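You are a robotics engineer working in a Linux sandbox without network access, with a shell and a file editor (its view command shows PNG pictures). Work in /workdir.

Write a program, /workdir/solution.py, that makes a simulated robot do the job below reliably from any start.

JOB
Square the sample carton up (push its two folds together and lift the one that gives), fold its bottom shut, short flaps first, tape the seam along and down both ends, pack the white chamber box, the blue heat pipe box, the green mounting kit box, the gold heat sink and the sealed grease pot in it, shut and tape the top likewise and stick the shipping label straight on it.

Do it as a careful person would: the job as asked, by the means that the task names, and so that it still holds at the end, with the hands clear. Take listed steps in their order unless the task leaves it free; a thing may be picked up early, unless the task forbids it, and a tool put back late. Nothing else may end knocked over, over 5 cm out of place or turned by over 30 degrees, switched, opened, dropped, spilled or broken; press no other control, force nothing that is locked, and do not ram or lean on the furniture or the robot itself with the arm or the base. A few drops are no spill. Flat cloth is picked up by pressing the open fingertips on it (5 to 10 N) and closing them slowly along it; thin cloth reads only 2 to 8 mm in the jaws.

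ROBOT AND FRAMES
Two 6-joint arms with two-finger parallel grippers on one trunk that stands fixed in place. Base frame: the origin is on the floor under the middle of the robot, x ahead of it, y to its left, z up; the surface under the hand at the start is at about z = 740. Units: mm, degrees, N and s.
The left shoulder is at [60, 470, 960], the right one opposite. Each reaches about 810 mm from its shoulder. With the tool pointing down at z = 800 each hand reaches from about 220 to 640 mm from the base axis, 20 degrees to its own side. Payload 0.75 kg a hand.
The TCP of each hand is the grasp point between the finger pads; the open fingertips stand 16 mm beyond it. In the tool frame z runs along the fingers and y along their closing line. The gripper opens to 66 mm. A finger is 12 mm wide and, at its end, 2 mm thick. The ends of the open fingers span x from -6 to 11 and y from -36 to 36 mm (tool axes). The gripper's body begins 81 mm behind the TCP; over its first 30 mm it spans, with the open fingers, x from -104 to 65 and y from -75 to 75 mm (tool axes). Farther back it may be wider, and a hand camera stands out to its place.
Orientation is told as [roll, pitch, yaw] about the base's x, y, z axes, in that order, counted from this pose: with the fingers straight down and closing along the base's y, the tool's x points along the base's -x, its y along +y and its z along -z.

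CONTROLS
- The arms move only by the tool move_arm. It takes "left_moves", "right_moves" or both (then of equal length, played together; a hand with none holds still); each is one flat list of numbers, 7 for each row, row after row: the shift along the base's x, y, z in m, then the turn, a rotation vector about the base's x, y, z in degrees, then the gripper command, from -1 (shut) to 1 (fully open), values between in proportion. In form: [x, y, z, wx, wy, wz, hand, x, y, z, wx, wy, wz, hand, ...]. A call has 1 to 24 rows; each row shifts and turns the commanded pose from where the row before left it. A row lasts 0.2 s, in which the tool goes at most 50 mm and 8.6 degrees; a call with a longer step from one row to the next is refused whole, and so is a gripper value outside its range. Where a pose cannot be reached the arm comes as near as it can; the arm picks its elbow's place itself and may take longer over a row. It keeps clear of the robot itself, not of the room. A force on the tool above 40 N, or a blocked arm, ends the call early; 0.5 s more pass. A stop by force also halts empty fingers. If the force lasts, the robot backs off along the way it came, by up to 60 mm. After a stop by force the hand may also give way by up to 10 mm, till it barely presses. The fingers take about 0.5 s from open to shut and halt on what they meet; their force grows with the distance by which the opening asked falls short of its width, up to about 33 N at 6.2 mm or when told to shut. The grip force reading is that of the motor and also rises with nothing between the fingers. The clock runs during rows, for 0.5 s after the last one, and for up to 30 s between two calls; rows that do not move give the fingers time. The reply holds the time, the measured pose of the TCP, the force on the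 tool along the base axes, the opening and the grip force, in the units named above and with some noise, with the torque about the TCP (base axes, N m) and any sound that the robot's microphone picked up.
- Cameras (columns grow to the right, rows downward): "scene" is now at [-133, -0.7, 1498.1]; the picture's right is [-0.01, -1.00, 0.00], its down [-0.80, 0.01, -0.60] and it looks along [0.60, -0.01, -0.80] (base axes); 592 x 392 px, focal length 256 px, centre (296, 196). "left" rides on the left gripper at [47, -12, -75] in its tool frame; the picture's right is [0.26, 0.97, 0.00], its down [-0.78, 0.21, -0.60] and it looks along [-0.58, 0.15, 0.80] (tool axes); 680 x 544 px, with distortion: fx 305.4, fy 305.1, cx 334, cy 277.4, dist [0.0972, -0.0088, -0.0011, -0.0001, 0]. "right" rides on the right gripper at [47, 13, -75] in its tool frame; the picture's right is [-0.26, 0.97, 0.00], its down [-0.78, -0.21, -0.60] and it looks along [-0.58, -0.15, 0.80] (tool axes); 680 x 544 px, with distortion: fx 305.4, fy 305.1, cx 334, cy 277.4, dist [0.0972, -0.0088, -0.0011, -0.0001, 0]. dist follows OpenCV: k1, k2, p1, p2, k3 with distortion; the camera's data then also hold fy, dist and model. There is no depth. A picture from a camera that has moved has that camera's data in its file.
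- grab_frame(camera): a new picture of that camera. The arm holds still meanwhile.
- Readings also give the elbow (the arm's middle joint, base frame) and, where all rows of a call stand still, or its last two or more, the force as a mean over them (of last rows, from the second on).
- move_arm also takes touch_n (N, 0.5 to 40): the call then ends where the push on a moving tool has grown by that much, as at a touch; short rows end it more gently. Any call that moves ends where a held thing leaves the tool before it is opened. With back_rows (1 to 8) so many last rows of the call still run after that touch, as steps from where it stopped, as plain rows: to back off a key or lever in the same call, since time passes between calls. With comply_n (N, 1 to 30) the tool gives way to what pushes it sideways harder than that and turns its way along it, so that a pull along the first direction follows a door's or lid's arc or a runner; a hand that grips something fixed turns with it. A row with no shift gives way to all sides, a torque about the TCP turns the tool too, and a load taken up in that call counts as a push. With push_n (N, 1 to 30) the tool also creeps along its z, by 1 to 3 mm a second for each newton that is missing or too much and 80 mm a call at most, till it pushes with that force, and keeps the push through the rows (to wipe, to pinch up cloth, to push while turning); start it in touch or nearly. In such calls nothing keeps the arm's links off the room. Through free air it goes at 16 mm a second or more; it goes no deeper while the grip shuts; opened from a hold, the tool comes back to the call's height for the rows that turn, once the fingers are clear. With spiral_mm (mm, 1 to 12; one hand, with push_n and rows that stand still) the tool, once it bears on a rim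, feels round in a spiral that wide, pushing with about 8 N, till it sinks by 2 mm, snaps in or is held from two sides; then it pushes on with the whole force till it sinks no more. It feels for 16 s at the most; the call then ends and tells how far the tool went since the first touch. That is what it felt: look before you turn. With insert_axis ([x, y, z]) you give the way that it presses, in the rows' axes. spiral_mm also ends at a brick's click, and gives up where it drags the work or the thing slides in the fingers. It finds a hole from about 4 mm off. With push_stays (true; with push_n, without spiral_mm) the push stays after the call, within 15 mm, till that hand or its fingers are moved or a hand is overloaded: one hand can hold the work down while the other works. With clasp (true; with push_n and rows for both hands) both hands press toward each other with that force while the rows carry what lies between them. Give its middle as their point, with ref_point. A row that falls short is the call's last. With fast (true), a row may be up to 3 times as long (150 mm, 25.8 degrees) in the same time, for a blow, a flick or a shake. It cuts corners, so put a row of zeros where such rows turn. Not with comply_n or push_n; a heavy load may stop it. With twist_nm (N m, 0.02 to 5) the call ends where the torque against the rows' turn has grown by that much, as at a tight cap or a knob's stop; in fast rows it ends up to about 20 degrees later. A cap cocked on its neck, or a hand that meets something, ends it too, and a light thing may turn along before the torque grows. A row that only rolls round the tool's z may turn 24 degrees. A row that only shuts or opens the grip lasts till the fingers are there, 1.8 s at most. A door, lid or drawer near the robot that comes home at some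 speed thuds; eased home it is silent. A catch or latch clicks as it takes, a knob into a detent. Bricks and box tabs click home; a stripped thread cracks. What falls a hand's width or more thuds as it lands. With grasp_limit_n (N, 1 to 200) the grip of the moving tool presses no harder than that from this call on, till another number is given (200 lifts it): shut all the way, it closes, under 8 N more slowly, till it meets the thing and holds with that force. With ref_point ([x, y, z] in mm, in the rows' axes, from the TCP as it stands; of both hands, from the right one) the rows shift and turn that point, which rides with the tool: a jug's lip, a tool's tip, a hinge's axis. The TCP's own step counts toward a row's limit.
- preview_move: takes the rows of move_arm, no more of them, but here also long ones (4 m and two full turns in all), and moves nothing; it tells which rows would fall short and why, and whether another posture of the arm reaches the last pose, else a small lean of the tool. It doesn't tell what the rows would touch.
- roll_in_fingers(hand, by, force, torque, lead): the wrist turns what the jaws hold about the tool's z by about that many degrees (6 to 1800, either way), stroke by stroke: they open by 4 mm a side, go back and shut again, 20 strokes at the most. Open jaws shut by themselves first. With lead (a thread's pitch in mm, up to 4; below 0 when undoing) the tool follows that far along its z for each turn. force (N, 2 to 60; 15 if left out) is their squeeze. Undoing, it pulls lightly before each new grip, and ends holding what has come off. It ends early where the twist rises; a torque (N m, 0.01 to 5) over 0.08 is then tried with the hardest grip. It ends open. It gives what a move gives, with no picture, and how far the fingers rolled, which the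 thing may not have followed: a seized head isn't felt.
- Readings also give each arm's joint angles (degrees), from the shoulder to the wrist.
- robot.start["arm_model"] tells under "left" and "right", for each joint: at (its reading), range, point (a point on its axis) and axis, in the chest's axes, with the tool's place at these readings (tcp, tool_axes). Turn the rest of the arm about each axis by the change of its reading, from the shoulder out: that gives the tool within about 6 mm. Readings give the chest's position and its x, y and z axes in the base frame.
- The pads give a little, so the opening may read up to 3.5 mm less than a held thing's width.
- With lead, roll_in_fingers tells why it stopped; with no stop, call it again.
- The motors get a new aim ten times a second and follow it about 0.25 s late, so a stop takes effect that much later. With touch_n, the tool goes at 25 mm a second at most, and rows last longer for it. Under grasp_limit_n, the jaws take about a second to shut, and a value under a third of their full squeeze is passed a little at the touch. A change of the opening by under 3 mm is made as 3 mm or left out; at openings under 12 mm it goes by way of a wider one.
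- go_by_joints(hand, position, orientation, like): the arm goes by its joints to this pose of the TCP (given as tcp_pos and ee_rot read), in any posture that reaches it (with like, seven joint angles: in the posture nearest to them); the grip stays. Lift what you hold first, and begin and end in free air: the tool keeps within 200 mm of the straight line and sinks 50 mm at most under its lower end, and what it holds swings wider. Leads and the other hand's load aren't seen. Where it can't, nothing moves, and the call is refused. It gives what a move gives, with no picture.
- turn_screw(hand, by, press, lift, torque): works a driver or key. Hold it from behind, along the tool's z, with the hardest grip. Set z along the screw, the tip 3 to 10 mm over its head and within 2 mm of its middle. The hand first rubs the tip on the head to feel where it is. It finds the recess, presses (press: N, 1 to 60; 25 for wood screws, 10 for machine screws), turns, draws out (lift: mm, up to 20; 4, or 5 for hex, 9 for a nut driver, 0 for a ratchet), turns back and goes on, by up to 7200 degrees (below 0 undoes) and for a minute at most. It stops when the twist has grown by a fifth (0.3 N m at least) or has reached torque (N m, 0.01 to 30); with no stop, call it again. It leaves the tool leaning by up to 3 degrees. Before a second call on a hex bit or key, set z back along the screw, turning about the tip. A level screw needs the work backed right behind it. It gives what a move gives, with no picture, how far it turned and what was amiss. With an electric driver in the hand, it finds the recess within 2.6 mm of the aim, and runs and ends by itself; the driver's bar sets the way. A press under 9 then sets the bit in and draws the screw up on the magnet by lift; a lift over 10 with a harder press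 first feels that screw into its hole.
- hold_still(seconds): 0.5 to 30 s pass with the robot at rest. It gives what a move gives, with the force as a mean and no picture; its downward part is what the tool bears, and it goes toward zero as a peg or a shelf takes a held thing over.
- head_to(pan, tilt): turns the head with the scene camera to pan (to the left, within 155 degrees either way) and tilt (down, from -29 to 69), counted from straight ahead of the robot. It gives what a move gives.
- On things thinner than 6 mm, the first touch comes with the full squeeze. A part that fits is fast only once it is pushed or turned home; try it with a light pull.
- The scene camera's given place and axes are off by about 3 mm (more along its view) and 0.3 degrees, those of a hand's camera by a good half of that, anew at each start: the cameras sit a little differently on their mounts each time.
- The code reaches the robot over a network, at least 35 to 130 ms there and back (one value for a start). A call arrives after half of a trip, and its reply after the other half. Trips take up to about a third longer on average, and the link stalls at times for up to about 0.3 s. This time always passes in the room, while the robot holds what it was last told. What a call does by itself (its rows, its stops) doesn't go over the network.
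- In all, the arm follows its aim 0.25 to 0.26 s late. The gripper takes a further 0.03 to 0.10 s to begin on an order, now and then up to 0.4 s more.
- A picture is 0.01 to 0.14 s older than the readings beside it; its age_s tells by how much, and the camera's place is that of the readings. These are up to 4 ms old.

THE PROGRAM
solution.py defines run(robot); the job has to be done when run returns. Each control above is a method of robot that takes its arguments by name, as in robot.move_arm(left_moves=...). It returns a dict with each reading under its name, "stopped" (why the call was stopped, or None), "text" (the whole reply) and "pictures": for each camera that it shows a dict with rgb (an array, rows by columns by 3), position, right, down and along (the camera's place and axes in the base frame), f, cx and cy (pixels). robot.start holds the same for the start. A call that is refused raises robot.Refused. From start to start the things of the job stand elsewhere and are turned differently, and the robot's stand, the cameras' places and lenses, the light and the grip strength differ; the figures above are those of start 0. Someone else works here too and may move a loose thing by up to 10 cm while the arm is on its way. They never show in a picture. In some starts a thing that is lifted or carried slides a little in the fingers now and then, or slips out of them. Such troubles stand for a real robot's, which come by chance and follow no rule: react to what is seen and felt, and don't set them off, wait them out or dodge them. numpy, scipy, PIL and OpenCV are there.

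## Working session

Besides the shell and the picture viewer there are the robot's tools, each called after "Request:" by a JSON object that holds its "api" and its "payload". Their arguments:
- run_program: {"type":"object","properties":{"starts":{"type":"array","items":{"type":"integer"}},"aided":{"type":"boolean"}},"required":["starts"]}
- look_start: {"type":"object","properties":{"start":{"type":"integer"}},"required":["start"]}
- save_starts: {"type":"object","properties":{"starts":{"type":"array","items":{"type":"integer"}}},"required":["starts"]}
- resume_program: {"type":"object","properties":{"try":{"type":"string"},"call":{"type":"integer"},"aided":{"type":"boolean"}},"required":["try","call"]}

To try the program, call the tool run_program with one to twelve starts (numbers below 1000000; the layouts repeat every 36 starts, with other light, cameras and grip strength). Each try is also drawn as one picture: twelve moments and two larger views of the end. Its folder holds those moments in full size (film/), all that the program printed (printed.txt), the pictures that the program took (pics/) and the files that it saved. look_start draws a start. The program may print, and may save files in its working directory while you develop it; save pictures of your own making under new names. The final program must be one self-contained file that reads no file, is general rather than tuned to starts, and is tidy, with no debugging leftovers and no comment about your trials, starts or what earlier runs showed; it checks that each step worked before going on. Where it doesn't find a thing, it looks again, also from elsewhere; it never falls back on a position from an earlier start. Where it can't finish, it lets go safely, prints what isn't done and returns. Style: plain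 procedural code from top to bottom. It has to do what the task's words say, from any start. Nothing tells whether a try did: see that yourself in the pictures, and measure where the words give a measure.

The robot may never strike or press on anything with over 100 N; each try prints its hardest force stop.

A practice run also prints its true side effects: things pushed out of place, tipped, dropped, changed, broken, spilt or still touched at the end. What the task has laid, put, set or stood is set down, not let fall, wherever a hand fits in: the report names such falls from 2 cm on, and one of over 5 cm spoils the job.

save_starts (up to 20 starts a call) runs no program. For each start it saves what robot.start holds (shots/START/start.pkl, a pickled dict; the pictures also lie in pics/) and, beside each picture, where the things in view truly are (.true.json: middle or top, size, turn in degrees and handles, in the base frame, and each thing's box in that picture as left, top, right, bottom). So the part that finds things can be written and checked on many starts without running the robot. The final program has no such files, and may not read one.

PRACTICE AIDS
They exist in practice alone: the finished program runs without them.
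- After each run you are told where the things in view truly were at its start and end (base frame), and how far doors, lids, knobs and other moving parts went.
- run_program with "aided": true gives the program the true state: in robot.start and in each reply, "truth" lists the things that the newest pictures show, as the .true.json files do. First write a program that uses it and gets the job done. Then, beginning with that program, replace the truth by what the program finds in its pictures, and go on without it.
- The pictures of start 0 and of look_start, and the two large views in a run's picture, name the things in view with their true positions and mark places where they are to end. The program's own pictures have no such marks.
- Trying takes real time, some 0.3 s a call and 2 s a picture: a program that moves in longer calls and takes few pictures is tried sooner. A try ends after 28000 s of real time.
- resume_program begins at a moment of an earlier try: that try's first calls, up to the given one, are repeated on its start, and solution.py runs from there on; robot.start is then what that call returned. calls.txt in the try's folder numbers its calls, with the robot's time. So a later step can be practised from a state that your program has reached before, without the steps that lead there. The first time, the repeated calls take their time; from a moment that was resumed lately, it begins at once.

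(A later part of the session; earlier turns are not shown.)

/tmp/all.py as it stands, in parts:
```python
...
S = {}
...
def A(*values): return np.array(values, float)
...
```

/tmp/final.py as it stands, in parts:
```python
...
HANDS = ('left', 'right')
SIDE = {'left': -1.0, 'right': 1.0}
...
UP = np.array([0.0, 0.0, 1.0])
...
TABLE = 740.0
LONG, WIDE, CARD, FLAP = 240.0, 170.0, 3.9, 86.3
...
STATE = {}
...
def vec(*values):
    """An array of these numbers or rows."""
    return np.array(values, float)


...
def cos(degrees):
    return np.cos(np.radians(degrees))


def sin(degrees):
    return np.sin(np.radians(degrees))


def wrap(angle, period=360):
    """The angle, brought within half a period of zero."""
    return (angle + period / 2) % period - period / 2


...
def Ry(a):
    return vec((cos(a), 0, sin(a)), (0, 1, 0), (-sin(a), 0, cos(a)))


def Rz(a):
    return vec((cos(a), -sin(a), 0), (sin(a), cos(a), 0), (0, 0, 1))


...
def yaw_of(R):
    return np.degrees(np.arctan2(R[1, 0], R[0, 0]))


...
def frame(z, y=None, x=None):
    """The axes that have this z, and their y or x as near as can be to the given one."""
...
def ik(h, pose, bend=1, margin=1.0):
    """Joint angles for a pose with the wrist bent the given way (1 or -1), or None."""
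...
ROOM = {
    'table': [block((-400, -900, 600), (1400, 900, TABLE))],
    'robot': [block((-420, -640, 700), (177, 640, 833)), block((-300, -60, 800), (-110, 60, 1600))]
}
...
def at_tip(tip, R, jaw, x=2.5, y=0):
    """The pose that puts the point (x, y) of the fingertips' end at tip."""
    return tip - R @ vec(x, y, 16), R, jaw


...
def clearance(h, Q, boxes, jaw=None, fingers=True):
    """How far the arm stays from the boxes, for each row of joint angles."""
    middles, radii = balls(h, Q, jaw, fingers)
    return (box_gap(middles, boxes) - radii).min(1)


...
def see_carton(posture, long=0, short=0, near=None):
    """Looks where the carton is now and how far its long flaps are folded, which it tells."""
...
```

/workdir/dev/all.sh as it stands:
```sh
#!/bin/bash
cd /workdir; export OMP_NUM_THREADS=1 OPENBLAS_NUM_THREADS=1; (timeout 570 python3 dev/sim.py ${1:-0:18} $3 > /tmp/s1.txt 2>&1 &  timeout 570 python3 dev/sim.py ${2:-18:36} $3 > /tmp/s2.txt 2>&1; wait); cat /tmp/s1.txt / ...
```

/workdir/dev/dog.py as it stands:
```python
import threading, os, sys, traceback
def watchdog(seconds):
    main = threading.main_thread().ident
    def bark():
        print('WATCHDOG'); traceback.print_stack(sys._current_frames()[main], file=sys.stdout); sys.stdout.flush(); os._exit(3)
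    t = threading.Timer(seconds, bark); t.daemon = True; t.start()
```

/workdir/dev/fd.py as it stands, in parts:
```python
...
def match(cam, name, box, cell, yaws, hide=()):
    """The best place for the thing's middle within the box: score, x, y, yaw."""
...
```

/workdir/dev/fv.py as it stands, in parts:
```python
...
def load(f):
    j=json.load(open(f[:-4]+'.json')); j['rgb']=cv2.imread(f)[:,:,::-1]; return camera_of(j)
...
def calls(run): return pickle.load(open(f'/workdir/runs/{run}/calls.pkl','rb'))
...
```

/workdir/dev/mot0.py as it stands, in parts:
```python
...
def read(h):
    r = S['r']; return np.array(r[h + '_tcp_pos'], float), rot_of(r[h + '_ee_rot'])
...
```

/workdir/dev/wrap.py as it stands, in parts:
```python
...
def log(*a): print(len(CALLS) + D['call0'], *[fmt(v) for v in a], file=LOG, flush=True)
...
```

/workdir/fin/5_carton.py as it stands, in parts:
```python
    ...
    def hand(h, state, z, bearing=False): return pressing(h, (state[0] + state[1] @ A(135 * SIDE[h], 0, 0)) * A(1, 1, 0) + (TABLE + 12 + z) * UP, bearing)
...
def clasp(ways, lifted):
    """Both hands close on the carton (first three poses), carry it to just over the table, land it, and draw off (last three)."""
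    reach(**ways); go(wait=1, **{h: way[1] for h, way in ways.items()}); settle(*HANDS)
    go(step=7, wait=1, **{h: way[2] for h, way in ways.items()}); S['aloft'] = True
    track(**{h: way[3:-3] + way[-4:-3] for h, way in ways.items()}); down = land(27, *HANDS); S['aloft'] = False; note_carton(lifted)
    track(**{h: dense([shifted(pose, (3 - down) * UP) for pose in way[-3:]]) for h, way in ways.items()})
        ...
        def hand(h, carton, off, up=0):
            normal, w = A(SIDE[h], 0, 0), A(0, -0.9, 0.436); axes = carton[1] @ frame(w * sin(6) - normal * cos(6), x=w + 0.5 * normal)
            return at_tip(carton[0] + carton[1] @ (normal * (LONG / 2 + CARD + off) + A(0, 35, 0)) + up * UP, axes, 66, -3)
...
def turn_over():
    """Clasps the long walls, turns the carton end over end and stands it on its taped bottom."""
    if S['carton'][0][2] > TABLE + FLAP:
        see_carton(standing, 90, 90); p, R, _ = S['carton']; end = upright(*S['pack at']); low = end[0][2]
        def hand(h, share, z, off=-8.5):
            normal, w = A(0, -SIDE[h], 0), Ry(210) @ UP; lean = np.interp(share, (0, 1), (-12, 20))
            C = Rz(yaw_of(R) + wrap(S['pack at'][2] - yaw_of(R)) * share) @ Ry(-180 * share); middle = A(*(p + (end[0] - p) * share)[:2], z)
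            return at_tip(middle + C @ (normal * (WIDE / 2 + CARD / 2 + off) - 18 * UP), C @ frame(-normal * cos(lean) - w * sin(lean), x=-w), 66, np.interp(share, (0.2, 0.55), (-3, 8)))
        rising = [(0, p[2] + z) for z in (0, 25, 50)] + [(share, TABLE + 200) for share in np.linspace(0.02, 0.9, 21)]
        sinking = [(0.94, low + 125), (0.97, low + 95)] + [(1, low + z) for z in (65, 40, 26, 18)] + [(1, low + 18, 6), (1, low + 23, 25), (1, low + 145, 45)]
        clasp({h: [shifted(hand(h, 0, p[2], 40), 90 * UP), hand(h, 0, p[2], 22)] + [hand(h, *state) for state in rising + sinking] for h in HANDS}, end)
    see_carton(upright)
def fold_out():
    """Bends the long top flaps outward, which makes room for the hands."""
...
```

```bash
cd /workdir && python3 - <<'E'
import re,glob
for s in (38,65,32,60,40,41,67,59,49,44,61):
    L=[l.split() for l in open(f'/workdir/runs/042_start{s}/calls.txt') if re.match(r'\d+ ',l)]
    t=[float(l[1]) for l in L]; out=''
    for i in range(1,len(L)):
        d=t[i]-t[i-1]; out+= 'G' if L[i][3].startswith('grab') else 'J' if L[i][3].startswith('go_') else 'H' if L[i][3].startswith('hold') else '.' if d<1.15 else str(min(9,int(d+0.5)))
    print(s); [print('   ',m.start(),m.group(0)) for m in re.finditer(r'G[.\d]{16,}G',out) if m.group(0).count('.')>11]
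E
```

```text
38
    213 G31......1.1.......12G
    306 G31......1.1.....1...2G
    398 G31......1.1........12G
    614 G31.....21.2........22G
65
    514 G31......1........12G
32
    170 G3........1.2......12G
    367 G31.................12G
60
    340 G31......11.2......112G
40
    187 G31......11.2......12G
    385 G31......1..2........12G
41
    212 G31....11.2.......12G
    429 G31....21.2........12G
67
    169 G31.......1.1.....22G
    372 G3112....11.2....1...12G
59
    222 G3.......1.2......2G
    413 G31.....1..2......12G
49
    154 G3........1.1........12G
    371 G3.......1...........12G
44
    198 G31.....11.2......212G
    391 G31.....11.2........12G
61
    170 G3.........1.1......12G
    386 G31......1..2........2G
```

```bash
cd /workdir && sed -n '144,170p' fin/6_goods.py | cut -c1-330; grep -n "^def seek" -A 22 fin/4_looking.py | cut -c1-300; grep -n "^def locate" -A 24 fin/2_vision.py | cut -c1-300;  grep -n "^def screens\|^def overview\|^def note\b\|^def note(\|^def forget\|^def close_look" -A 5 fin/4_looking.py | cut -c1-260; grep -h "left the tool" runs/0[34]*/printed.txt runs/0[34]*/log.txt 2>/dev/null | grep -o "[a-z_]*:* *stopped in row [0-9]*" | sort | uniq -c | sort -rn | head -30
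```

```text
def pack():
    """Lays four goods side by side in the carton and the long blue box across them."""
    for name in SLOTS:
        for _ in range(4):
            if name in S['packed']: break
            know([thing for thing in SLOTS if thing not in S['packed']]); move = move_into(name, S['things'][name][0], S['carton'])
            if move[0] < -5: set_aside(name, []); continue
            move_good(name, *move[1:], S['carton']); S['packed'].append(name)
        need(name in S['packed'], f'the {name} thing could not be brought to the carton')
67:def seek(names, cams, least=0):
68-    """Finds things anywhere on the table, with more and more pictures; the first few lookouts are always used."""
69-    missing = list(names)
70-    for name in names: forget(name)
71-    for n, (h, eye, target) in enumerate(LOOKOUTS):
72-        cams = cams + view(h, eye, (*target, TABLE))
73-        for name in list(missing) if n + 1 >= least else ():
74-            place, score = locate(cams, name, screens(name))
75-            if score > {'white': 0.85, 'pot': 0.85, 'gun': 0.45}.get(name, 0.6): note(name, place); missing.remove(name)
76-        if not missing: return
77-    raise Trouble('not found: ' + ', '.join(missing))
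78-def close_look(h, name):
79-    """Measures a thing anew with the hand that hovers over it; if it is not there any more it is forgotten."""
80-    place, score = locate([look(h)], name, screens(name), S['places'][name], 36)
81-    if score < {'gun': 0.18, 'label': 0.3, 'gold': 0.24}.get(name, 0.4): forget(name); raise Trouble(f'the {name} is not where it was')
82-    note(name, place)
83-def see_carton(posture, long=0, short=0, near=None):
84-    """Looks where the carton is now and how far its long flaps are folded, which it tells."""
85-    near = A(*S['carton'][0][:2], yaw_of(S['carton'][1])) if near is None else near
86-    angles = (2, 20, 40, 60, 90, 110) if posture is lying else (90,)
87-    for pan in (0, 8, -8, 0):
88-        if pan != S['pan']: S['reply'] = S['robot'].head_to(pan=pan, tilt=52); S['pan'] = pan
89-        scene = overview(); x, share = max((find_carton(scene, posture, near, angles, fold, short) for fold in np.atleast_1d(long)), key=lambda fit: fit[1])
191:def locate(cams, name, hide, near=None, by=45, floor=TABLE):
192-    """(x, y, yaw) of a thing, anywhere on the table or close to near, and how much of it the pictures show together."""
193-    def around(place, by): return place[0] - by, place[0] + by + 0.5, place[1] - by, place[1] + by + 0.5
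194-    def peaks(box, cell, yaws, count=1):
195-        score = np.zeros((1, 1, 1)) + sum(np.maximum(scores(cam, name, box, cell, yaws, hide, floor) - 0.2, 0) for cam in cams) / 0.8; found = []
196-        for _ in range(count):
197-            k, i, j = np.unravel_index(score.argmax(), score.shape); found.append((A(box[0] + i * cell, box[2] + j * cell, yaws[k]), float(score.max())))
198-            score[:, max(i - 4, 0):i + 5, max(j - 4, 0):j + 5] = 0
199-        return [peak for peak in found if peak[1] >= 0.6 * found[0][1]]
200-    def refined(place):
201-        place, _ = peaks(around(place, 10), 2, yaws)[0] if name in SIZES else peaks(around(place, 20), 2, place[2] + np.arange(-12, 13, 3))[0]
202-        return peaks(around(place, 5), 1, place[2] + np.arange(-7, 8))[0]
203-    yaws = {'gun': np.arange(0, 360, 8), 'label': np.arange(-200, -9, 8), 'blue': np.arange(0, 180, 8)}.get(name, np.arange(0, 180, 12))
204-    rough = peaks(AREA if near is None else around(near, by), 3 if name in ('pot', 'white') else 4, yaws, 3 if name in SIZES else 1)
205-    return max((refined(place) for place, _ in rough), key=lambda fit: fit[1])
206-def gun_in_tool(x):
207-    """The gun's middle and axes in the tool's frame, from the gripped point's x and z and the gun's pitch and twist."""
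208-    R = Rx(180) @ Ry(x[2]) @ Rz(x[3])
209-    return -R @ A(x[0], -17, x[1]), R
210-def find_held_gun(cam, guess, spread):
211-    """Fits gun_in_tool so that handle and roll fill their red and orange in the hand's picture. Also tells the mean miss."""
212-    r, g, b = cv2.GaussianBlur(cam['rgb'], (0, 0), 1.5).transpose(2, 0, 1); rows, columns = np.indices(r.shape)
213-    tail = (rows > 330) & (columns > 290) & (columns < 490); head = (rows < 340) & (columns < 400)
214-    def patch(mask):
215-        if not mask.any(): return mask
37:def overview():
38-    """The scene camera's picture with both hands out of its way."""
39-    park(*HANDS)
40-    return look('scene')
41-def calibrate(scene, flat):
42-    """Finds the joints' offsets and the errors of the cameras' mounts from many pictures of the flat carton."""
--
57:def note(name, place):
58-    S['places'][name] = A(*place); S['things'][name] = [solid(name, *place)]
59:def forget(name):
60-    S['places'].pop(name, None); S['things'].pop(name, None)
61-def note_carton(carton, long=(0, 0), short=(0, 0)):
62-    S['carton'] = carton; S['things']['carton'] = shape(carton, long, short)
63:def screens(name):
64-    """What else stands on the table, made high enough that nothing is sought on top of it."""
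65-    low = [(middle, R, half + A(3, 3, 14)) for thing in S['places'] if thing != name for middle, R, half in S['things'][thing]]
66-    return low + grown(S['things']['carton'], 3) + [(S['carton'][0], Rz(yaw_of(S['carton'][1])), A(200, 134, 32))] * int(S['carton'][2] < 10)
67-def seek(names, cams, least=0):
68-    """Finds things anywhere on the table, with more and more pictures; the first few lookouts are always used."""
--
78:def close_look(h, name):
79-    """Measures a thing anew with the hand that hovers over it; if it is not there any more it is forgotten."""
80-    place, score = locate([look(h)], name, screens(name), S['places'][name], 36)
81-    if score < {'gun': 0.18, 'label': 0.3, 'gold': 0.24}.get(name, 0.4): forget(name); raise Trouble(f'the {name} is not where it was')
82-    note(name, place)
83-def see_carton(posture, long=0, short=0, near=None):
     11  stopped in row 7
      9  stopped in row 5
      9  stopped in row 4
      4  stopped in row 1
      2  stopped in row 6
      1 pack: stopped in row 5
      1 pack: stopped in row 4
      1 clear_table: stopped in row 5
      1 clear_table: stopped in row 17
      1  stopped in row 11
      1  stopped in row 10
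```

```bash
cd /workdir && python3 - <<'E'
p='fin/5_carton.py'; s=open(p).read()
a=s[s.index("        def hand(h, share, z, off=-8.5):"):s.index("    see_carton(upright)\ndef fold_out")]
b='''        def hand(h, ahead, share, z, off=-8.5):
            normal, w = A(0, -SIDE[h], 0), Ry(210 - 0.6 * ahead) @ UP; lean = np.interp(share, (0, 1), (-12, 20))
            C = Rz(yaw_of(R) + wrap(S['pack at'][2] - yaw_of(R)) * share) @ Ry(-180 * share); middle = A(*(p + (end[0] - p) * share)[:2], z)
            return at_tip(middle + C @ (normal * (WIDE / 2 + CARD / 2 + off) + A(ahead, 0, -18)), C @ frame(-normal * cos(lean) - w * sin(lean), x=-w), 66, np.interp(share, (0.2, 0.55), (-3, 8)))
        def clears_trunk(ahead):
            q = ik('right', hand('right', ahead, 0, p[2], 22))
            return q is not None and clearance('right', q - S['offset']['right'], ROOM['robot'], 66)[0] > 17
        ahead = next(filter(clears_trunk, (0, 6, 12, 18)), 24)
        rising = [(0, p[2] + z) for z in (0, 25, 50)] + [(share, TABLE + 200) for share in np.linspace(0.02, 0.9, 21)]
        sinking = [(0.94, low + 125), (0.97, low + 95)] + [(1, low + z) for z in (65, 40, 26, 18)] + [(1, low + 18, 6), (1, low + 23, 25), (1, low + 145, 45)]
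        stations = [(0, p[2] + 90, 40), (0, p[2], 22)] + rising + sinking
        clasp({h: [hand(h, ahead, *station) for station in stations] for h in HANDS}, end)
'''
open(p,'w').write(s.replace(a,b))
E
grep -n "turn_over" -A3 dev/docs.py | cut -c1-260; grep -n "^NOTES" -A 8 dev/docs.py | cut -c1-200; sed -n 86,141p dev/tidy.py | grep -n "NOTES\|DOCS" | cut -c1-260; ls runs/040_start2; grep -h -i "shipping label\|label" runs/040_start2/log.txt | tail -3 | cut -c1-400; grep -h "offset" runs/040_*/log.txt | cut -c1-200 | head -12
```

```text
18:NOTES = {
19-'HANDS': "The robot: its hands, the axes of a hand that points down, and the ranges of an arm's joints.",
20-'TABLE': "The table's height, and the carton: length and width, thickness of the card, depth of a flap, half the height of each wall, and how far its top and its ends lie from its middle.",
21-'STATE': 'All that is known about the robot and the table; begin() fills it.',
22-'SIZES': 'The sizes of the goods, and the part of the table on which things are sought.',
23-'PARKED': "Joint angles that keep an arm out of the scene camera's view.",
24-'HAND_BALLS': "Balls (x, y, z, radius), in the tool's frame, that cover a hand and one of its fingers.",
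25-'ROOM': 'What stands fixed.',
26-'LOOKOUTS': 'From where the table is searched: hand, place of its camera, and the spot that it looks at.',
7:            if n == 0 and isinstance(s, ast.Assign): note = NOTES.pop(seg(s.targets[0]), None)
9:                for key in list(NOTES):
10:                    if isinstance(key, tuple) and key[0] == owner and seg(s).startswith(key[1]): note = NOTES.pop(key)
22:            if name in DOCS:
24:                text = doc(DOCS.pop(name), n + 4); return logical(join(T), n) + text + [''] * isinstance(body[0], ast.FunctionDef) + block(body, n + 4, name)
56:print(len(out), 'lines; too long:', [i + 1 for i, l in enumerate(out) if len(l) > WIDTH], '; unused:', list(DOCS), list(NOTES), '; bare:', ' '.join(BARE))
calls.pkl
calls.txt
ck_clear_table.pkl
ck_fold_long.pkl
ck_fold_out.pkl
ck_fold_short.pkl
ck_pack.pkl
ck_shut_top.pkl
ck_square_up.pkl
ck_stand_up.pkl
ck_steer.pkl
ck_stick_label.pkl
ck_survey.pkl
ck_tape_bottom.pkl
ck_tape_top.pkl
ck_turn_over.pkl
film
film.png
log.txt
pics
printed.txt
solution.py
540 see label 1 [586 -520 -61] 0.54 err [-4 -2 0]
540 label plan [327 -31 845] -110 [-40 53 85 75 88 138] [79 13 108 -71 52 37]
565 see stuck label 2 [330 -38 70] 1.96 err [-4 0 0]
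```

```bash
cd /workdir && cat dev/build.sh; grep -n "ck_\|RESUME\|pickle" dev/*.py | cut -c1-240 | head; python3 dev/tidy.py /tmp/final.py; for d in runs/040_*; do python3 - $d <<'E'
import sys,re
t=open(sys.argv[1]+'/log.txt').read()
print(sys.argv[1], re.findall(r'see stuck label.*',t)[-1:], re.findall(r'label plan \S+ \S+ \S+ \S+',t)[-1:])
E
done; ls -d --full-time -l runs/0[23]* | awk '{print $7,$9}' | awk -F'[ _/]' '!s[$3]++ {print $1,$3,$4,$5,$6}' | cut -c1-8,19- | tr '\n' ';'
```

```text
#!/bin/bash
# build.sh [last step] [run step]
cd /workdir; (echo "import os; os.environ['OMP_NUM_THREADS'] = os.environ['OPENBLAS_NUM_THREADS'] = '1'"; cat dev/dog.py fin/[1-9]_*.py; echo "WATCH, TRIES, LAST, RESUME = ${WATCH:-4200}, ${TRIES:-9}, '$1', '$2 $3'.split()"; cat dev/wrap.py) > solution.py; python3 -m py_compile solution.py
dev/calfit.py:20:pickle.dump(res,open('cal.pkl','wb'))
dev/calmod.py:2:res=pickle.load(open('cal.pkl','rb'))
dev/devx.py:11:                CALLS.append((name, {k: v for k, v in kw.items()}, {k: v for k, v in r.items() if k not in ('pictures', 'text')}, pickle.loads(pickle.dumps({k: S.get(k) for k in ('aim', 'goal', 'offset', 'fix')}))))
dev/devx.py:27:    pickle.dump({**{k: v for k, v in S.items() if k != 'robot'}, 'call0': n}, open(f'ck_{name}.pkl', 'wb')); log('CHECKPOINT', name, os.path.basename(os.getcwd()), n)
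dev/devx.py:29:    S.update(pickle.load(open(f'/workdir/runs/{run}/ck_{name}.pkl', 'rb'))); S['robot'] = robot; S.setdefault('things', {}); S.setdefault('held', {h: np.zeros((0, 4)) for h in HANDS})
dev/devx.py:34:    n = start_no(); fs = sorted(glob.glob(f'/workdir/runs/*_start{n}/ck_cal.pkl')); fs = [f for f in fs if f.split('/')[3] >= '007'] or sorted(glob.glob(f'/workdir/runs/*_start{n % 36}/ck_cal.pkl'))
dev/devx.py:35:    K = pickle.load(open(fs[-1], 'rb')); S['offset'] = K['offset']; S['flat'] = K['flat']
dev/devx.py:45:    finally: pickle.dump(CALLS, open('calls.pkl', 'wb'))
dev/docs.py:34:('square_up.crack_open', 'for _ in range(4)'): 'Push the folds together, with the right fingertip at the height of the card.',
dev/docs.py:35:('square_up.crack_open', 'flat = '): 'Lift the fold; if it gives, the hands come closer to each other.',
3345 lines; too long: [] ; unused: [] [] ; bare: unit cos sin Rx Ry Rz yaw_of other shoulder grown corners read_joints width rest shifted forget turned tape_bottom tape_top
runs/040_start15 ['see stuck label 2 [336 -38 74] 1.94 err [-5 -3 -1]'] ['label plan [334 -31 845] 72']
runs/040_start2 ['see stuck label 2 [330 -38 70] 1.96 err [-4 0 0]'] ['label plan [327 -31 845] -110']
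runs/040_start23 ['see stuck label 2 [365 -79 71] 1.95 err [3 -1 0]'] ['label plan [342 -41 845] 71']
runs/040_start25 ['see stuck label 2 [326 -33 70] 1.94 err [4 -1 0]'] ['label plan [320 -30 845] 68']
runs/040_start29 ['see stuck label 2 [319 -44 70] 0.5 err [-360 315 -37]'] ['label plan [328 -25 845] 70']
runs/040_start3 ['see stuck label 2 [349 -29 70] 1.92 err [2 -1 0]'] ['label plan [352 -29 845] -111']
runs/040_start31 ['see stuck label 2 [274 -39 74] 0.52 err [-455 314 -25]'] ['label plan [331 -31 845] 72']
runs/040_start33 ['see stuck label 2 [326 -34 71] 1.97 err [2 1 0]'] ['label plan [324 -31 845] 70']
runs/040_start34 ['see stuck label 2 [344 -38 71] 1.96 err [4 -3 -1]'] ['label plan [346 -39 845] 72']
runs/040_start4 ['see stuck label 2 [319 -33 73] 1.97 err [-6 0 0]'] ['label plan [329 -33 845] 69']
runs/040_start5 ['see stuck label 2 [339 -30 71] 1.96 err [-1 -1 -1]'] ['label plan [345 -31 845] 73']
runs/040_start6 ['see stuck label 2 [330 -25 72] 1.97 err [-1 1 0]'] ['label plan [330 -27 845] 71']
23:33:14 020 start108  ;23:44:48 021 start108  ;23:52:16 022 start108  ;00:15:06 023 start108  ;00:29:06 024 start108  ;00:34:11 025 start0  ;00:42:27 026 start108  ;01:29:45 027 start0  ;02:12:03 028 start3  ;02:25:11 029 start3  ;02:47:59 030 start0  ;03:38:13 031 start0  ;03:41:16 032 start0  ;04:08:35 033 start0  ;04:35:10 034 start0  ;05:10:48 035 start13  ;06:00:32 036 start0  ;06:25:05 037 start13  ;07:14:07 038 start1  ;08:34:07 039 start1  ;
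```

```bash
cd /workdir && for d in runs/040_*; do echo $d $(grep -h "CHECKPOINT turn_over\|CHECKPOINT tape_bottom" $d/log.txt | tr '\n' ' '); done; cat dev/wrap.py | cut -c1-240 | tail -32
```

```text
runs/040_start15
runs/040_start2
runs/040_start23
runs/040_start25
runs/040_start29
runs/040_start3
runs/040_start31
runs/040_start33
runs/040_start34
runs/040_start4
runs/040_start5
runs/040_start6
    t = T.get(FULL[name]); log('put', name, h, lean, ints(target[0]), *(['err', ints(t['centre'] - target[0]), ints(wrap(t['yaw'] - yaw_of(target[1]), 180)), t['tilt']] if t and live(FULL[name]) else []))
spy('move_good', after_put)
spy('touch', lambda r, **k: log('touch', [round(float(v), 1) for v in r.values()]))
spy('lay_tape', lambda r: log('laid', ''.join(s[0] for s in S['sounds']), width('right')) or S['sounds'].__delitem__(slice(0, -1)))
spy('land', lambda r, *a: log('land', r, [lag(h)[2] for h in a[1:]], [S['reply'][h + '_force'][2] for h in a[1:]]))
spy('strayed', lambda r, *a: r and log('STRAYED', sorted(S['doubted'])))
spy('draw_nearer', lambda r, name: log('drew', name, T.get(FULL[name], {}).get('centre')))
spy('label_plan', lambda r: log('label plan', ints(r[0][0]), ints(yaw_of(r[0][1])), ints(r[3]), ints(r[4])))
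def checkpoint(name):
    n = len(CALLS) + D['call0']; pickle.dump(({k: v for k, v in S.items() if k != 'robot'}, n, T), open(f'ck_{name}.pkl', 'wb')); pickle.dump(CALLS, open('calls.pkl', 'wb'))
    log('==', name, float(S['reply']['time_s']), f'cpu {time.process_time():.0f}')
def succeeds(step, tries):
    checkpoint(step.__name__)
    for _ in range(min(tries, TRIES)):
        try:
            step(); return True
        except (Trouble, S['robot'].Refused) as trouble: log('TROUBLE', trouble, '@', '<'.join(f.name for f in traceback.extract_tb(trouble.__traceback__)[::-1] if f.name not in ('need', 'spied', 'succeeds')))
        try: let_go()
        except (Trouble, S['robot'].Refused) as trouble: log('LETGO', trouble)
    return False
def run(robot):
    watchdog(WATCH); robot = Spy(robot); first = 0
    try:
        if RESUME:
            state, D['call0'], truth = pickle.load(open(f'/workdir/runs/{RESUME[0]}/ck_{RESUME[1]}.pkl', 'rb')); S.update({'doubted': set()}); S.update(state, robot=robot); T.update(truth); SEEN.update({n: -9 for n in T}); first = [s[0].__n
        else: begin(robot)
        for step, tries, _ in STEPS[first:]:
            if not succeeds(step, tries): return log('GAVE UP')
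            if step.__name__ == LAST: return checkpoint('last')
        park(*HANDS); log('DONE', float(S['reply']['time_s']), f'cpu {time.process_time():.0f}')
    except Exception: log('CRASH', traceback.format_exc()[-900:])
    finally: pickle.dump(CALLS, open('calls.pkl', 'wb'))
```

```bash
cd /workdir && for d in runs/040_*; do echo $d $(grep -h "== turn_over" $d/log.txt | tr '\n' ' ') ; done; cp /tmp/final.py /tmp/final_v2.py; cat > /tmp/c.py <<'E'
import numpy as np, pickle, glob
exec(open('/tmp/final_v2.py').read())
for d in sorted(glob.glob('/workdir/runs/040_*')):
    st,n,T=pickle.load(open(d+'/ck_turn_over.pkl','rb')); STATE.update(st); p,R,_=st['carton']; out=[]
    for ahead in (0,6,12,18):
        normal, w = vec(0, -1, 0), Ry(210-0.6*ahead) @ UP; lean=-12; C=Rz(yaw_of(R))
        pose=at_tip(p + C @ (normal * (WIDE / 2 + CARD / 2 + 22) + vec(ahead,0,-18)), C @ frame(-normal * cos(lean) - w * sin(lean), x=-w), 66, -3)
        q=ik('right',pose); out.append(round(clearance('right', q - st['offset']['right'], ROOM['robot'], 66)[0]))
    print(d[-7:],n,p.round(),round(yaw_of(R)),out)
E
python3 /tmp/c.py
```

```text
runs/040_start15 243 == turn_over 469 cpu 57
runs/040_start2 289 == turn_over 524 cpu 61
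runs/040_start23 276 == turn_over 517 cpu 59
runs/040_start25 239 == turn_over 446 cpu 49
runs/040_start29 279 == turn_over 524 cpu 59
runs/040_start3 218 == turn_over 405 cpu 51
runs/040_start31 246 == turn_over 453 cpu 56
runs/040_start33 271 == turn_over 502 cpu 62
runs/040_start34 259 == turn_over 479 cpu 52
runs/040_start4 238 == turn_over 454 cpu 55
runs/040_start5 251 == turn_over 467 cpu 62
runs/040_start6 261 == turn_over 488 cpu 58
start15 243 [350. -50. 877.] -23 [17, 25, 34, 42]
_start2 289 [351. -50. 877.] -23 [20, 28, 36, 45]
start23 276 [345. -52. 877.] -24 [21, 29, 37, 45]
start25 239 [343. -53. 877.] -24 [16, 24, 32, 40]
start29 279 [346. -53. 877.] -24 [12, 20, 29, 37]
_start3 218 [375. -54. 877.] -23 [56, 64, 73, 81]
start31 246 [344. -49. 877.] -25 [13, 21, 29, 37]
start33 271 [348. -52. 877.] -24 [16, 24, 33, 41]
start34 259 [346. -46. 877.] -23 [23, 31, 39, 47]
_start4 238 [350. -51. 877.] -24 [18, 26, 34, 42]
_start5 251 [349. -47. 877.] -26 [6, 14, 22, 30]
_start6 261 [349. -51. 877.] -24 [26, 34, 42, 50]
```

```bash
cd /workdir && bash dev/build.sh turn_over 040_start3 turn_over && sed -i 's/ahead = next(filter(clears_trunk, (0, 6, 12, 18)), 24)/ahead = next(filter(clears_trunk, (0, 6, 12, 18)), 24); log("ahead", ahead); ahead = 18/' solution.py && grep -c 'log("ahead"' solution.py && python3 -m py_compile solution.py
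```

```text
1
```

Request:
{"api": "resume_program", "payload": {"try": "040_start3", "call": 218, "aided": true}}

```text
start 3: the program ran to its end; ended at 442 s after 20 calls; force stops 0; side effects: none; picture: runs/045_start3/film.png
truly, at the start (base frame, mm): sample carton middle [392.0, 21.0, 742.0], turned -77.0 degrees; white chamber box middle [340.0, 269.0, 754.0], turned -87.0 degrees; sample carton inside top [348.0, 11.0, 828.0], turned -77.0 degrees; blue heat pipe box middle [562.0, 331.0, 753.0], turned 173.0 degrees; green mounting kit box middle [344.0, 384.0, 755.0], turned 21.0 degrees; gold heat sink middle [592.0, 235.0, 755.0], turned 132.0 degrees; sealed grease pot middle [492.0, 418.0, 757.0], turned 88.0 degrees; shipping label middle [738.0, -257.0, 815.0], turned -119.0 degrees; sample carton left bottom flap middle [296.0, 35.0, 749.0], turned to 0.0 degrees (shut 90.0, open 0.0); sample carton front bottom flap middle [301.0, -1.0, 742.0], turned to 0.0 degrees (shut 90.0, open 0.0); sample carton back bottom flap middle [340.0, -166.0, 752.0], turned to 0.0 degrees (shut 90.0, open 0.0); sample carton left wall middle [384.0, 56.0, 749.0], turned to 2.0 degrees (shut 90.0, open 0.0); sample carton left top flap middle [471.0, 77.0, 749.0], turned to 0.0 degrees (shut 90.0, open 0.0); sample carton back wall middle [431.0, -144.0, 752.0], turned to 178.0 degrees (shut 90.0, open 0.0); sample carton front top flap middle [483.0, 43.0, 742.0], turned to 0.0 degrees (shut 90.0, open 0.0); sample carton back top flap middle [523.0, -122.0, 752.0], turned to 0.0 degrees (shut 90.0, open 0.0)
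truly, at the end (base frame, mm): sample carton middle [314.0, -55.0, 792.0], turned 156.0 degrees; white chamber box middle [322.0, 494.0, 754.0], turned 1.0 degrees; sample carton inside top [349.0, 24.0, 748.0], turned 156.0 degrees; blue heat pipe box middle [562.0, 331.0, 753.0], turned 173.0 degrees; green mounting kit box middle [344.0, 384.0, 755.0], turned 21.0 degrees; gold heat sink middle [592.0, 235.0, 755.0], turned 132.0 degrees; sealed grease pot middle [492.0, 418.0, 757.0], turned 88.0 degrees; shipping label middle [738.0, -257.0, 815.0], turned -119.0 degrees; sample carton back top flap middle [383.0, 103.0, 886.0], turned to 0.5 degrees (shut 90.0, open 0.0); red tape gun middle [476.0, -376.0, 769.0], turned 10.0 degrees; sample carton right top flap middle [237.0, 74.0, 882.0], turned to 0.2 degrees (shut 90.0, open 0.0); sample carton front top flap middle [313.0, -56.0, 886.0], turned to -0.7 degrees (shut 90.0, open 0.0); sample carton back wall middle [383.0, 104.0, 792.0], turned to 90.7 degrees (shut 90.0, open 0.0); sample carton right wall middle [237.0, 74.0, 792.0], turned to 89.3 degrees (shut 90.0, open 0.0); sample carton left top flap middle [460.0, -26.0, 882.0], turned to -0.2 degrees (shut 90.0, open 0.0)
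truly, parts that move: sample carton left bottom flap turns from 90 (shut) to 0 (open) degrees: 0 at the start, 0 to 153 on the way, 89.9 at the end; sample carton front bottom flap turns from 90 (shut) to 0 (open) degrees: 0 at the start, -1.5 to 90.3 on the way, 90 at the end; sample carton back bottom flap turns from 90 (shut) to 0 (open) degrees: 0 at the start, -1.5 to 90.3 on the way, 90.2 at the end; sample carton left wall turns from 90 (shut) to 0 (open) degrees: 2 at the start, 2 to 135 on the way, 89.3 at the end; sample carton left top flap turns from 90 (shut) to 0 (open) degrees: 0 at the start, -0.2 to 0 on the way, -0.2 at the end; sample carton back wall turns from 90 (shut) to 0 (open) degrees: 178 at the start, 45 to 178 on the way, 90.7 at the end; sample carton front top flap turns from 90 (shut) to 0 (open) degrees: 0 at the start, -1.4 to 3 on the way, -0.7 at the end; sample carton back top flap turns from 90 (shut) to 0 (open) degrees: 0 at the start, -2.5 to 0.6 on the way, 0.5 at the end
```

```bash
cd /workdir && cat runs/045_*/log.txt | cut -c1-250; grep -A8 "== turn_over" runs/040_start3/log.txt | cut -c1-250; cp /tmp/final_v2.py solution.py
```

```text
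218 == turn_over 405 cpu 1
220 carton [375 -54 -23 89] [88 88] 0.99 err [3 0 1] -1 [90 90 90 90]
220 ahead 0
234 land 27 [-2.11 -9] [5 7]
238 carton [351 22 -24 90] [-2 0] 0.99 err [2 0 1] -0 [-0.7 0.5 -0.2 0.2]
238 == last 442 cpu 2
218 == turn_over 405 cpu 51
220 carton [375 -54 -23 89] [88 88] 0.99 err [3 0 1] -1 [90 90 90 90]
234 land 27 [-1.17 -8] [5 7]
237 carton [363 16 -24 90] [-1 1] 1 err [2 0 1] -0 [-0.7 1.4 -0 0]
237 == fold_out 441 cpu 52
243 carton [361 12 -24 90] [-45 -45] 0.96 err [2 0 1] -0 [-44 -44 -0 0]
243 == pack 460 cpu 52
245 see white 1 [331 494 1] 0.79 err [9 0 0]
254 land 6 [7] [12]
```

```bash
cd /workdir && python3 - <<'E'
p='fin/5_carton.py'; s=open(p).read()
a="            return at_tip(middle + C @ (normal * (WIDE / 2 + CARD / 2 + off) + A(ahead, 0, -18)), C @"
b="            spot = normal * (WIDE / 2 + CARD / 2 + off) + A(ahead * (1 - 0.7 * share), 0, -18)\n            return at_tip(middle + C @ spot, C @"
assert s.count(a)==1; s=s.replace(a,b)
a='''    """Clasps the long walls, turns the carton end over end and stands it on its taped bottom."""'''
b='''    """Clasps the long walls, turns the carton end over end and stands it on its taped bottom.

    The hands take hold as far ahead of the middle as it takes to keep the right one off the robot's trunk."""'''
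assert s.count(a)==1; s=s.replace(a,b)
open(p,'w').write(s)
E
python3 dev/tidy.py /tmp/final.py && python3 -m py_compile /tmp/final.py && cp /tmp/final.py solution.py && cp solution.py /tmp/final_v2.py && sed -n '/^def turn_over/,/^def fold_out/p' solution.py; cp -r fin fin_bak8; timeout 200 bash dev/all.sh 35,1 7,9 2>&1 | cut -c1-330 | tail -8
```

```text
3350 lines; too long: [] ; unused: [] [] ; bare: unit cos sin Rx Ry Rz yaw_of other shoulder grown corners read_joints width rest shifted forget turned tape_bottom tape_top
def turn_over():
    """Clasps the long walls, turns the carton end over end and stands it on its taped bottom.

    The hands take hold as far ahead of the middle as it takes to keep the right one off the robot's
    trunk.
    """
    if STATE['carton'][0][2] > TABLE + FLAP:
        see_carton(standing, 90, 90)
        p, R, _ = STATE['carton']
        end = upright(*STATE['pack at'])
        low = end[0][2]

        def hand(h, ahead, share, z, off=-8.5):
            normal, w = vec(0, -SIDE[h], 0), Ry(210 - 0.6 * ahead) @ UP
            lean = np.interp(share, (0, 1), (-12, 20))
            C = Rz(yaw_of(R) + wrap(STATE['pack at'][2] - yaw_of(R)) * share) @ Ry(-180 * share)
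            middle = vec(*(p + (end[0] - p) * share)[:2], z)
            spot = normal * (WIDE / 2 + CARD / 2 + off) + vec(ahead * (1 - 0.7 * share), 0, -18)
            return at_tip(
                middle + C @ spot,
                C @ frame(-normal * cos(lean) - w * sin(lean), x=-w),
                66,
                np.interp(share, (0.2, 0.55), (-3, 8))
            )

        def clears_trunk(ahead):
            q = ik('right', hand('right', ahead, 0, p[2], 22))
            return (
                q is not None
                and clearance('right', q - STATE['offset']['right'], ROOM['robot'], 66)[0] > 17
            )

        ahead = next(filter(clears_trunk, (0, 6, 12, 18)), 24)
        rising = [(0, p[2] + z) for z in (0, 25, 50)] + [
            (share, TABLE + 200) for share in np.linspace(0.02, 0.9, 21)
        ]
        sinking = (
            [(0.94, low + 125), (0.97, low + 95)] + [(1, low + z) for z in (65, 40, 26, 18)]
            + [(1, low + 18, 6), (1, low + 23, 25), (1, low + 145, 45)]
        )
        stations = [(0, p[2] + 90, 40), (0, p[2], 22)] + rising + sinking
        clasp({h: [hand(h, ahead, *station) for station in stations] for h in HANDS}, end)
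    see_carton(upright)


def fold_out():
35 t892 wh go po grL25[560,370] .. lab(t-40 p35/10) {land:l-carton: -8, roll:r-robot: -5, peel:r-label: -72, peel:r-gun: -15} 
1 t895 whL15[335,470] bl po go grR-25[565,-205] whL5 goL10 grR-15 poL10 blL0 lab(t-40 p11/10) {roll:r-robot: -5, peel:r-label: -57} 
7 t835 gr goL25[435,470] .. lab(t-30 p34/10) {land:l-carton: -8, roll:r-robot: -5, peel:r-label: -74} 
9 t924 go wh grL30[290,50] gr whL-5 goL10 grL5 poL10 blDRAW[ 576. -153.] blR-15 lab(t-50 p20/10) {land:l-carton: -8, roll:r-robot: -5, peel:r-label: -62} 
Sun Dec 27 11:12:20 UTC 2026
```

Request:
{"api": "run_program", "payload": {"starts": [71,37,43,45,46,48,50,53,55,57,62,64]}}

```text
start 71: the program ran to its end; ended at 954 s after 502 calls; force stops 0; side effects: none; picture: runs/046_start71/film.png
truly, at the start (base frame, mm): sample carton middle [350.0, -123.0, 742.0], turned -89.0 degrees; white chamber box middle [373.0, 187.0, 754.0], turned 94.0 degrees; sample carton inside top [305.0, -124.0, 828.0], turned -89.0 degrees; blue heat pipe box middle [526.0, 269.0, 753.0], turned -1.0 degrees; green mounting kit box middle [547.0, 43.0, 755.0], turned -177.0 degrees; gold heat sink middle [530.0, 161.0, 755.0], turned 177.0 degrees; sealed grease pot middle [434.0, 71.0, 757.0], turned 58.0 degrees; shipping label middle [647.0, -476.0, 815.0], turned -67.0 degrees; sample carton left wall middle [349.0, -88.0, 749.0], turned to 2.0 degrees (shut 90.0, open 0.0); sample carton left bottom flap middle [259.0, -90.0, 749.0], turned to 0.0 degrees (shut 90.0, open 0.0); sample carton front bottom flap middle [256.0, -125.0, 742.0], turned to 0.0 degrees (shut 90.0, open 0.0); sample carton left top flap middle [439.0, -87.0, 749.0],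 turned to 0.0 degrees (shut 90.0, open 0.0); sample carton front top flap middle [444.0, -122.0, 742.0], turned to 0.0 degrees (shut 90.0, open 0.0); sample carton back wall middle [352.0, -293.0, 752.0], turned to 178.0 degrees (shut 90.0, open 0.0); sample carton back bottom flap middle [259.0, -295.0, 752.0], turned to 0.0 degrees (shut 90.0, open 0.0); sample carton back top flap middle [446.0, -292.0, 752.0], turned to 0.0 degrees (shut 90.0, open 0.0)
truly, at the end (base frame, mm): sample carton middle [317.0, -69.0, 792.0], turned 161.0 degrees; shipping label middle [339.0, -35.0, 846.0], turned 68.0 degrees; red tape gun middle [426.0, -532.0, 769.0], turned 11.0 degrees; sample carton back top flap middle [358.0, 55.0, 843.0], turned to 90.0 degrees (shut 90.0, open 0.0); sample carton back wall middle [372.0, 95.0, 792.0], turned to 91.0 degrees (shut 90.0, open 0.0); sample carton right top flap middle [271.0, 40.0, 839.0], turned to 89.7 degrees (shut 90.0, open 0.0); sample carton front top flap middle [332.0, -29.0, 843.0], turned to 89.5 degrees (shut 90.0, open 0.0); sample carton right wall middle [230.0, 53.0, 792.0], turned to 89.0 degrees (shut 90.0, open 0.0); sample carton left top flap middle [419.0, -14.0, 839.0], turned to 89.7 degrees (shut 90.0, open 0.0)
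truly, parts that move: sample carton left wall turns from 90 (shut) to 0 (open) degrees: 2 at the start, 2 to 135 on the way, 89 at the end; sample carton left bottom flap turns from 90 (shut) to 0 (open) degrees: 0 at the start, 0 to 154.5 on the way, 89.7 at the end; sample carton front bottom flap turns from 90 (shut) to 0 (open) degrees: 0 at the start, -0.4 to 90.3 on the way, 89.8 at the end; sample carton left top flap turns from 90 (shut) to 0 (open) degrees: 0 at the start, -0.1 to 112.8 on the way, 89.7 at the end; sample carton front top flap turns from 90 (shut) to 0 (open) degrees: 0 at the start, -86.4 to 89.9 on the way, 89.5 at the end; sample carton back wall turns from 90 (shut) to 0 (open) degrees: 178 at the start, 45 to 178 on the way, 91 at the end; sample carton back bottom flap turns from 90 (shut) to 0 (open) degrees: 0 at the start, -0.7 to 90.4 on the way, 90 at the end; sample carton back top flap turns from 90 (shut) to 0 (open) degrees: 0 at the start, -77.6 to 90.3 on the way, 90 at the end
The carton is packed, taped and labelled.

start 37: the program ran to its end; ended at 1017 s after 534 calls; force stops 0; side effects: none; picture: runs/046_start37/film.png
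truly, at the start (base frame, mm): sample carton middle [287.0, 6.0, 742.0], turned -90.0 degrees; white chamber box middle [241.0, 279.0, 754.0], turned -63.0 degrees; sample carton inside top [243.0, 6.0, 828.0], turned -90.0 degrees; blue heat pipe box middle [404.0, 230.0, 753.0], turned -85.0 degrees; green mounting kit box middle [534.0, -57.0, 755.0], turned -15.0 degrees; gold heat sink middle [331.0, 183.0, 755.0], turned -87.0 degrees; sealed grease pot middle [481.0, 207.0, 757.0], turned -32.0 degrees; shipping label middle [689.0, -315.0, 815.0], turned -78.0 degrees; sample carton back top flap middle [381.0, -164.0, 752.0], turned to 0.0 degrees (shut 90.0, open 0.0); sample carton front top flap middle [381.0, 6.0, 742.0], turned to 0.0 degrees (shut 90.0, open 0.0); sample carton back wall middle [287.0, -163.0, 752.0], turned to 178.0 degrees (shut 90.0, open 0.0); sample carton left top flap middle [377.0, 41.0, 749.0], turned to 0.0 degrees (shut 90.0, open 0.0); sample carton left wall middle [287.0, 42.0, 749.0], turned to 2.0 degrees (shut 90.0, open 0.0); sample carton back bottom flap middle [193.0, -163.0, 752.0], turned to 0.0 degrees (shut 90.0, open 0.0); sample carton left bottom flap middle [197.0, 42.0, 749.0], turned to 0.0 degrees (shut 90.0, open 0.0); red tape gun middle [369.0, -431.0, 769.0], turned 10.0 degrees
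truly, at the end (base frame, mm): sample carton middle [327.0, -77.0, 792.0], turned 162.0 degrees; shipping label middle [336.0, -35.0, 845.0], turned 70.0 degrees; red tape gun middle [376.0, -428.0, 769.0], turned 11.0 degrees; sample carton back top flap middle [362.0, 49.0, 843.0], turned to 90.0 degrees (shut 90.0, open 0.0); sample carton back wall middle [376.0, 90.0, 792.0], turned to 92.0 degrees (shut 90.0, open 0.0); sample carton front top flap middle [341.0, -36.0, 843.0], turned to 90.2 degrees (shut 90.0, open 0.0); sample carton right top flap middle [277.0, 32.0, 839.0], turned to 89.9 degrees (shut 90.0, open 0.0); sample carton left top flap middle [426.0, -19.0, 839.0], turned to 89.9 degrees (shut 90.0, open 0.0); sample carton right wall middle [236.0, 45.0, 792.0], turned to 88.0 degrees (shut 90.0, open 0.0)
truly, parts that move: sample carton back top flap turns from 90 (shut) to 0 (open) degrees: 0 at the start, -80.2 to 90.3 on the way, 90 at the end; sample carton front top flap turns from 90 (shut) to 0 (open) degrees: 0 at the start, -78.2 to 90.3 on the way, 90.2 at the end; sample carton back wall turns from 90 (shut) to 0 (open) degrees: 178 at the start, 45 to 178 on the way, 92 at the end; sample carton left top flap turns from 90 (shut) to 0 (open) degrees: 0 at the start, -0.1 to 107.4 on the way, 89.9 at the end; sample carton left wall turns from 90 (shut) to 0 (open) degrees: 2 at the start, 2 to 135 on the way, 88 at the end; sample carton back bottom flap turns from 90 (shut) to 0 (open) degrees: 0 at the start, 0 to 90.3 on the way, 90 at the end; sample carton left bottom flap turns from 90 (shut) to 0 (open) degrees: 0 at the start, 0 to 154.5 on the way, 89.7 at the end; sample carton front bottom flap turns from 90 (shut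) to 0 (open) degrees: 0 at the start, 0 to 90.3 on the way, 90 at the end
The carton is packed, taped and labelled.

start 43: the program ran to its end; ended at 905 s after 466 calls; force stops 0; side effects: none; picture: runs/046_start43/film.png
truly, at the start (base frame, mm): sample carton middle [329.0, 23.0, 742.0], turned -89.0 degrees; white chamber box middle [307.0, 324.0, 754.0], turned 23.0 degrees; sample carton inside top [284.0, 23.0, 828.0], turned -89.0 degrees; blue heat pipe box middle [480.0, 264.0, 753.0], turned 9.0 degrees; green mounting kit box middle [548.0, 170.0, 755.0], turned 68.0 degrees; gold heat sink middle [578.0, 65.0, 755.0], turned 107.0 degrees; sealed grease pot middle [425.0, 375.0, 757.0], turned -141.0 degrees; shipping label middle [599.0, -303.0, 815.0], turned -118.0 degrees; sample carton back wall middle [331.0, -147.0, 752.0], turned to 178.0 degrees (shut 90.0, open 0.0); sample carton back top flap middle [424.0, -146.0, 752.0], turned to 0.0 degrees (shut 90.0, open 0.0); sample carton back bottom flap middle [237.0, -148.0, 752.0], turned to 0.0 degrees (shut 90.0, open 0.0); sample carton front top flap middle [423.0, 24.0, 742.0], turned to 0.0 degrees (shut 90.0, open 0.0); sample carton left wall middle [329.0, 58.0, 749.0], turned to 2.0 degrees (shut 90.0, open 0.0); sample carton left top flap middle [419.0, 59.0, 749.0], turned to 0.0 degrees (shut 90.0, open 0.0); sample carton front bottom flap middle [235.0, 22.0, 742.0], turned to 0.0 degrees (shut 90.0, open 0.0); sample carton left bottom flap middle [239.0, 57.0, 749.0], turned to 0.0 degrees (shut 90.0, open 0.0)
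truly, at the end (base frame, mm): sample carton middle [324.0, -76.0, 792.0], turned 162.0 degrees; shipping label middle [331.0, -27.0, 845.0], turned 73.0 degrees; red tape gun middle [380.0, -429.0, 769.0], turned 11.0 degrees; sample carton back top flap middle [359.0, 50.0, 843.0], turned to 90.0 degrees (shut 90.0, open 0.0); sample carton back wall middle [373.0, 91.0, 792.0], turned to 92.0 degrees (shut 90.0, open 0.0); sample carton front top flap middle [337.0, -35.0, 843.0], turned to 90.1 degrees (shut 90.0, open 0.0); sample carton right top flap middle [274.0, 34.0, 839.0], turned to 89.9 degrees (shut 90.0, open 0.0); label feeder middle [622.0, -316.0, 777.0], turned -118.0 degrees; sample carton left top flap middle [423.0, -18.0, 839.0], turned to 89.9 degrees (shut 90.0, open 0.0); sample carton right wall middle [233.0, 46.0, 792.0], turned to 88.0 degrees (shut 90.0, open 0.0)
truly, parts that move: sample carton back wall turns from 90 (shut) to 0 (open) degrees: 178 at the start, 45 to 178 on the way, 92 at the end; sample carton back top flap turns from 90 (shut) to 0 (open) degrees: 0 at the start, -83.2 to 90.3 on the way, 90 at the end; sample carton back bottom flap turns from 90 (shut) to 0 (open) degrees: 0 at the start, -0.1 to 90.3 on the way, 90 at the end; sample carton front top flap turns from 90 (shut) to 0 (open) degrees: 0 at the start, -82 to 90.2 on the way, 90.1 at the end; sample carton left wall turns from 90 (shut) to 0 (open) degrees: 2 at the start, 2 to 135 on the way, 88 at the end; sample carton left top flap turns from 90 (shut) to 0 (open) degrees: 0 at the start, -0.2 to 110.3 on the way, 89.9 at the end; sample carton front bottom flap turns from 90 (shut) to 0 (open) degrees: 0 at the start, 0 to 90.3 on the way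, 90 at the end; sample carton left bottom flap turns from 90 (shut) to 0 (open) degrees: 0 at the start, 0 to 153.6 on the way, 89.7 at the end
clear_table: stopped in row 4 (left hand): the held thing left the tool; the commanded pose is now the measured one
The carton is packed, taped and labelled.

start 45: the program ran to its end; ended at 1038 s after 540 calls; force stops 0; side effects: none; picture: runs/046_start45/film.png
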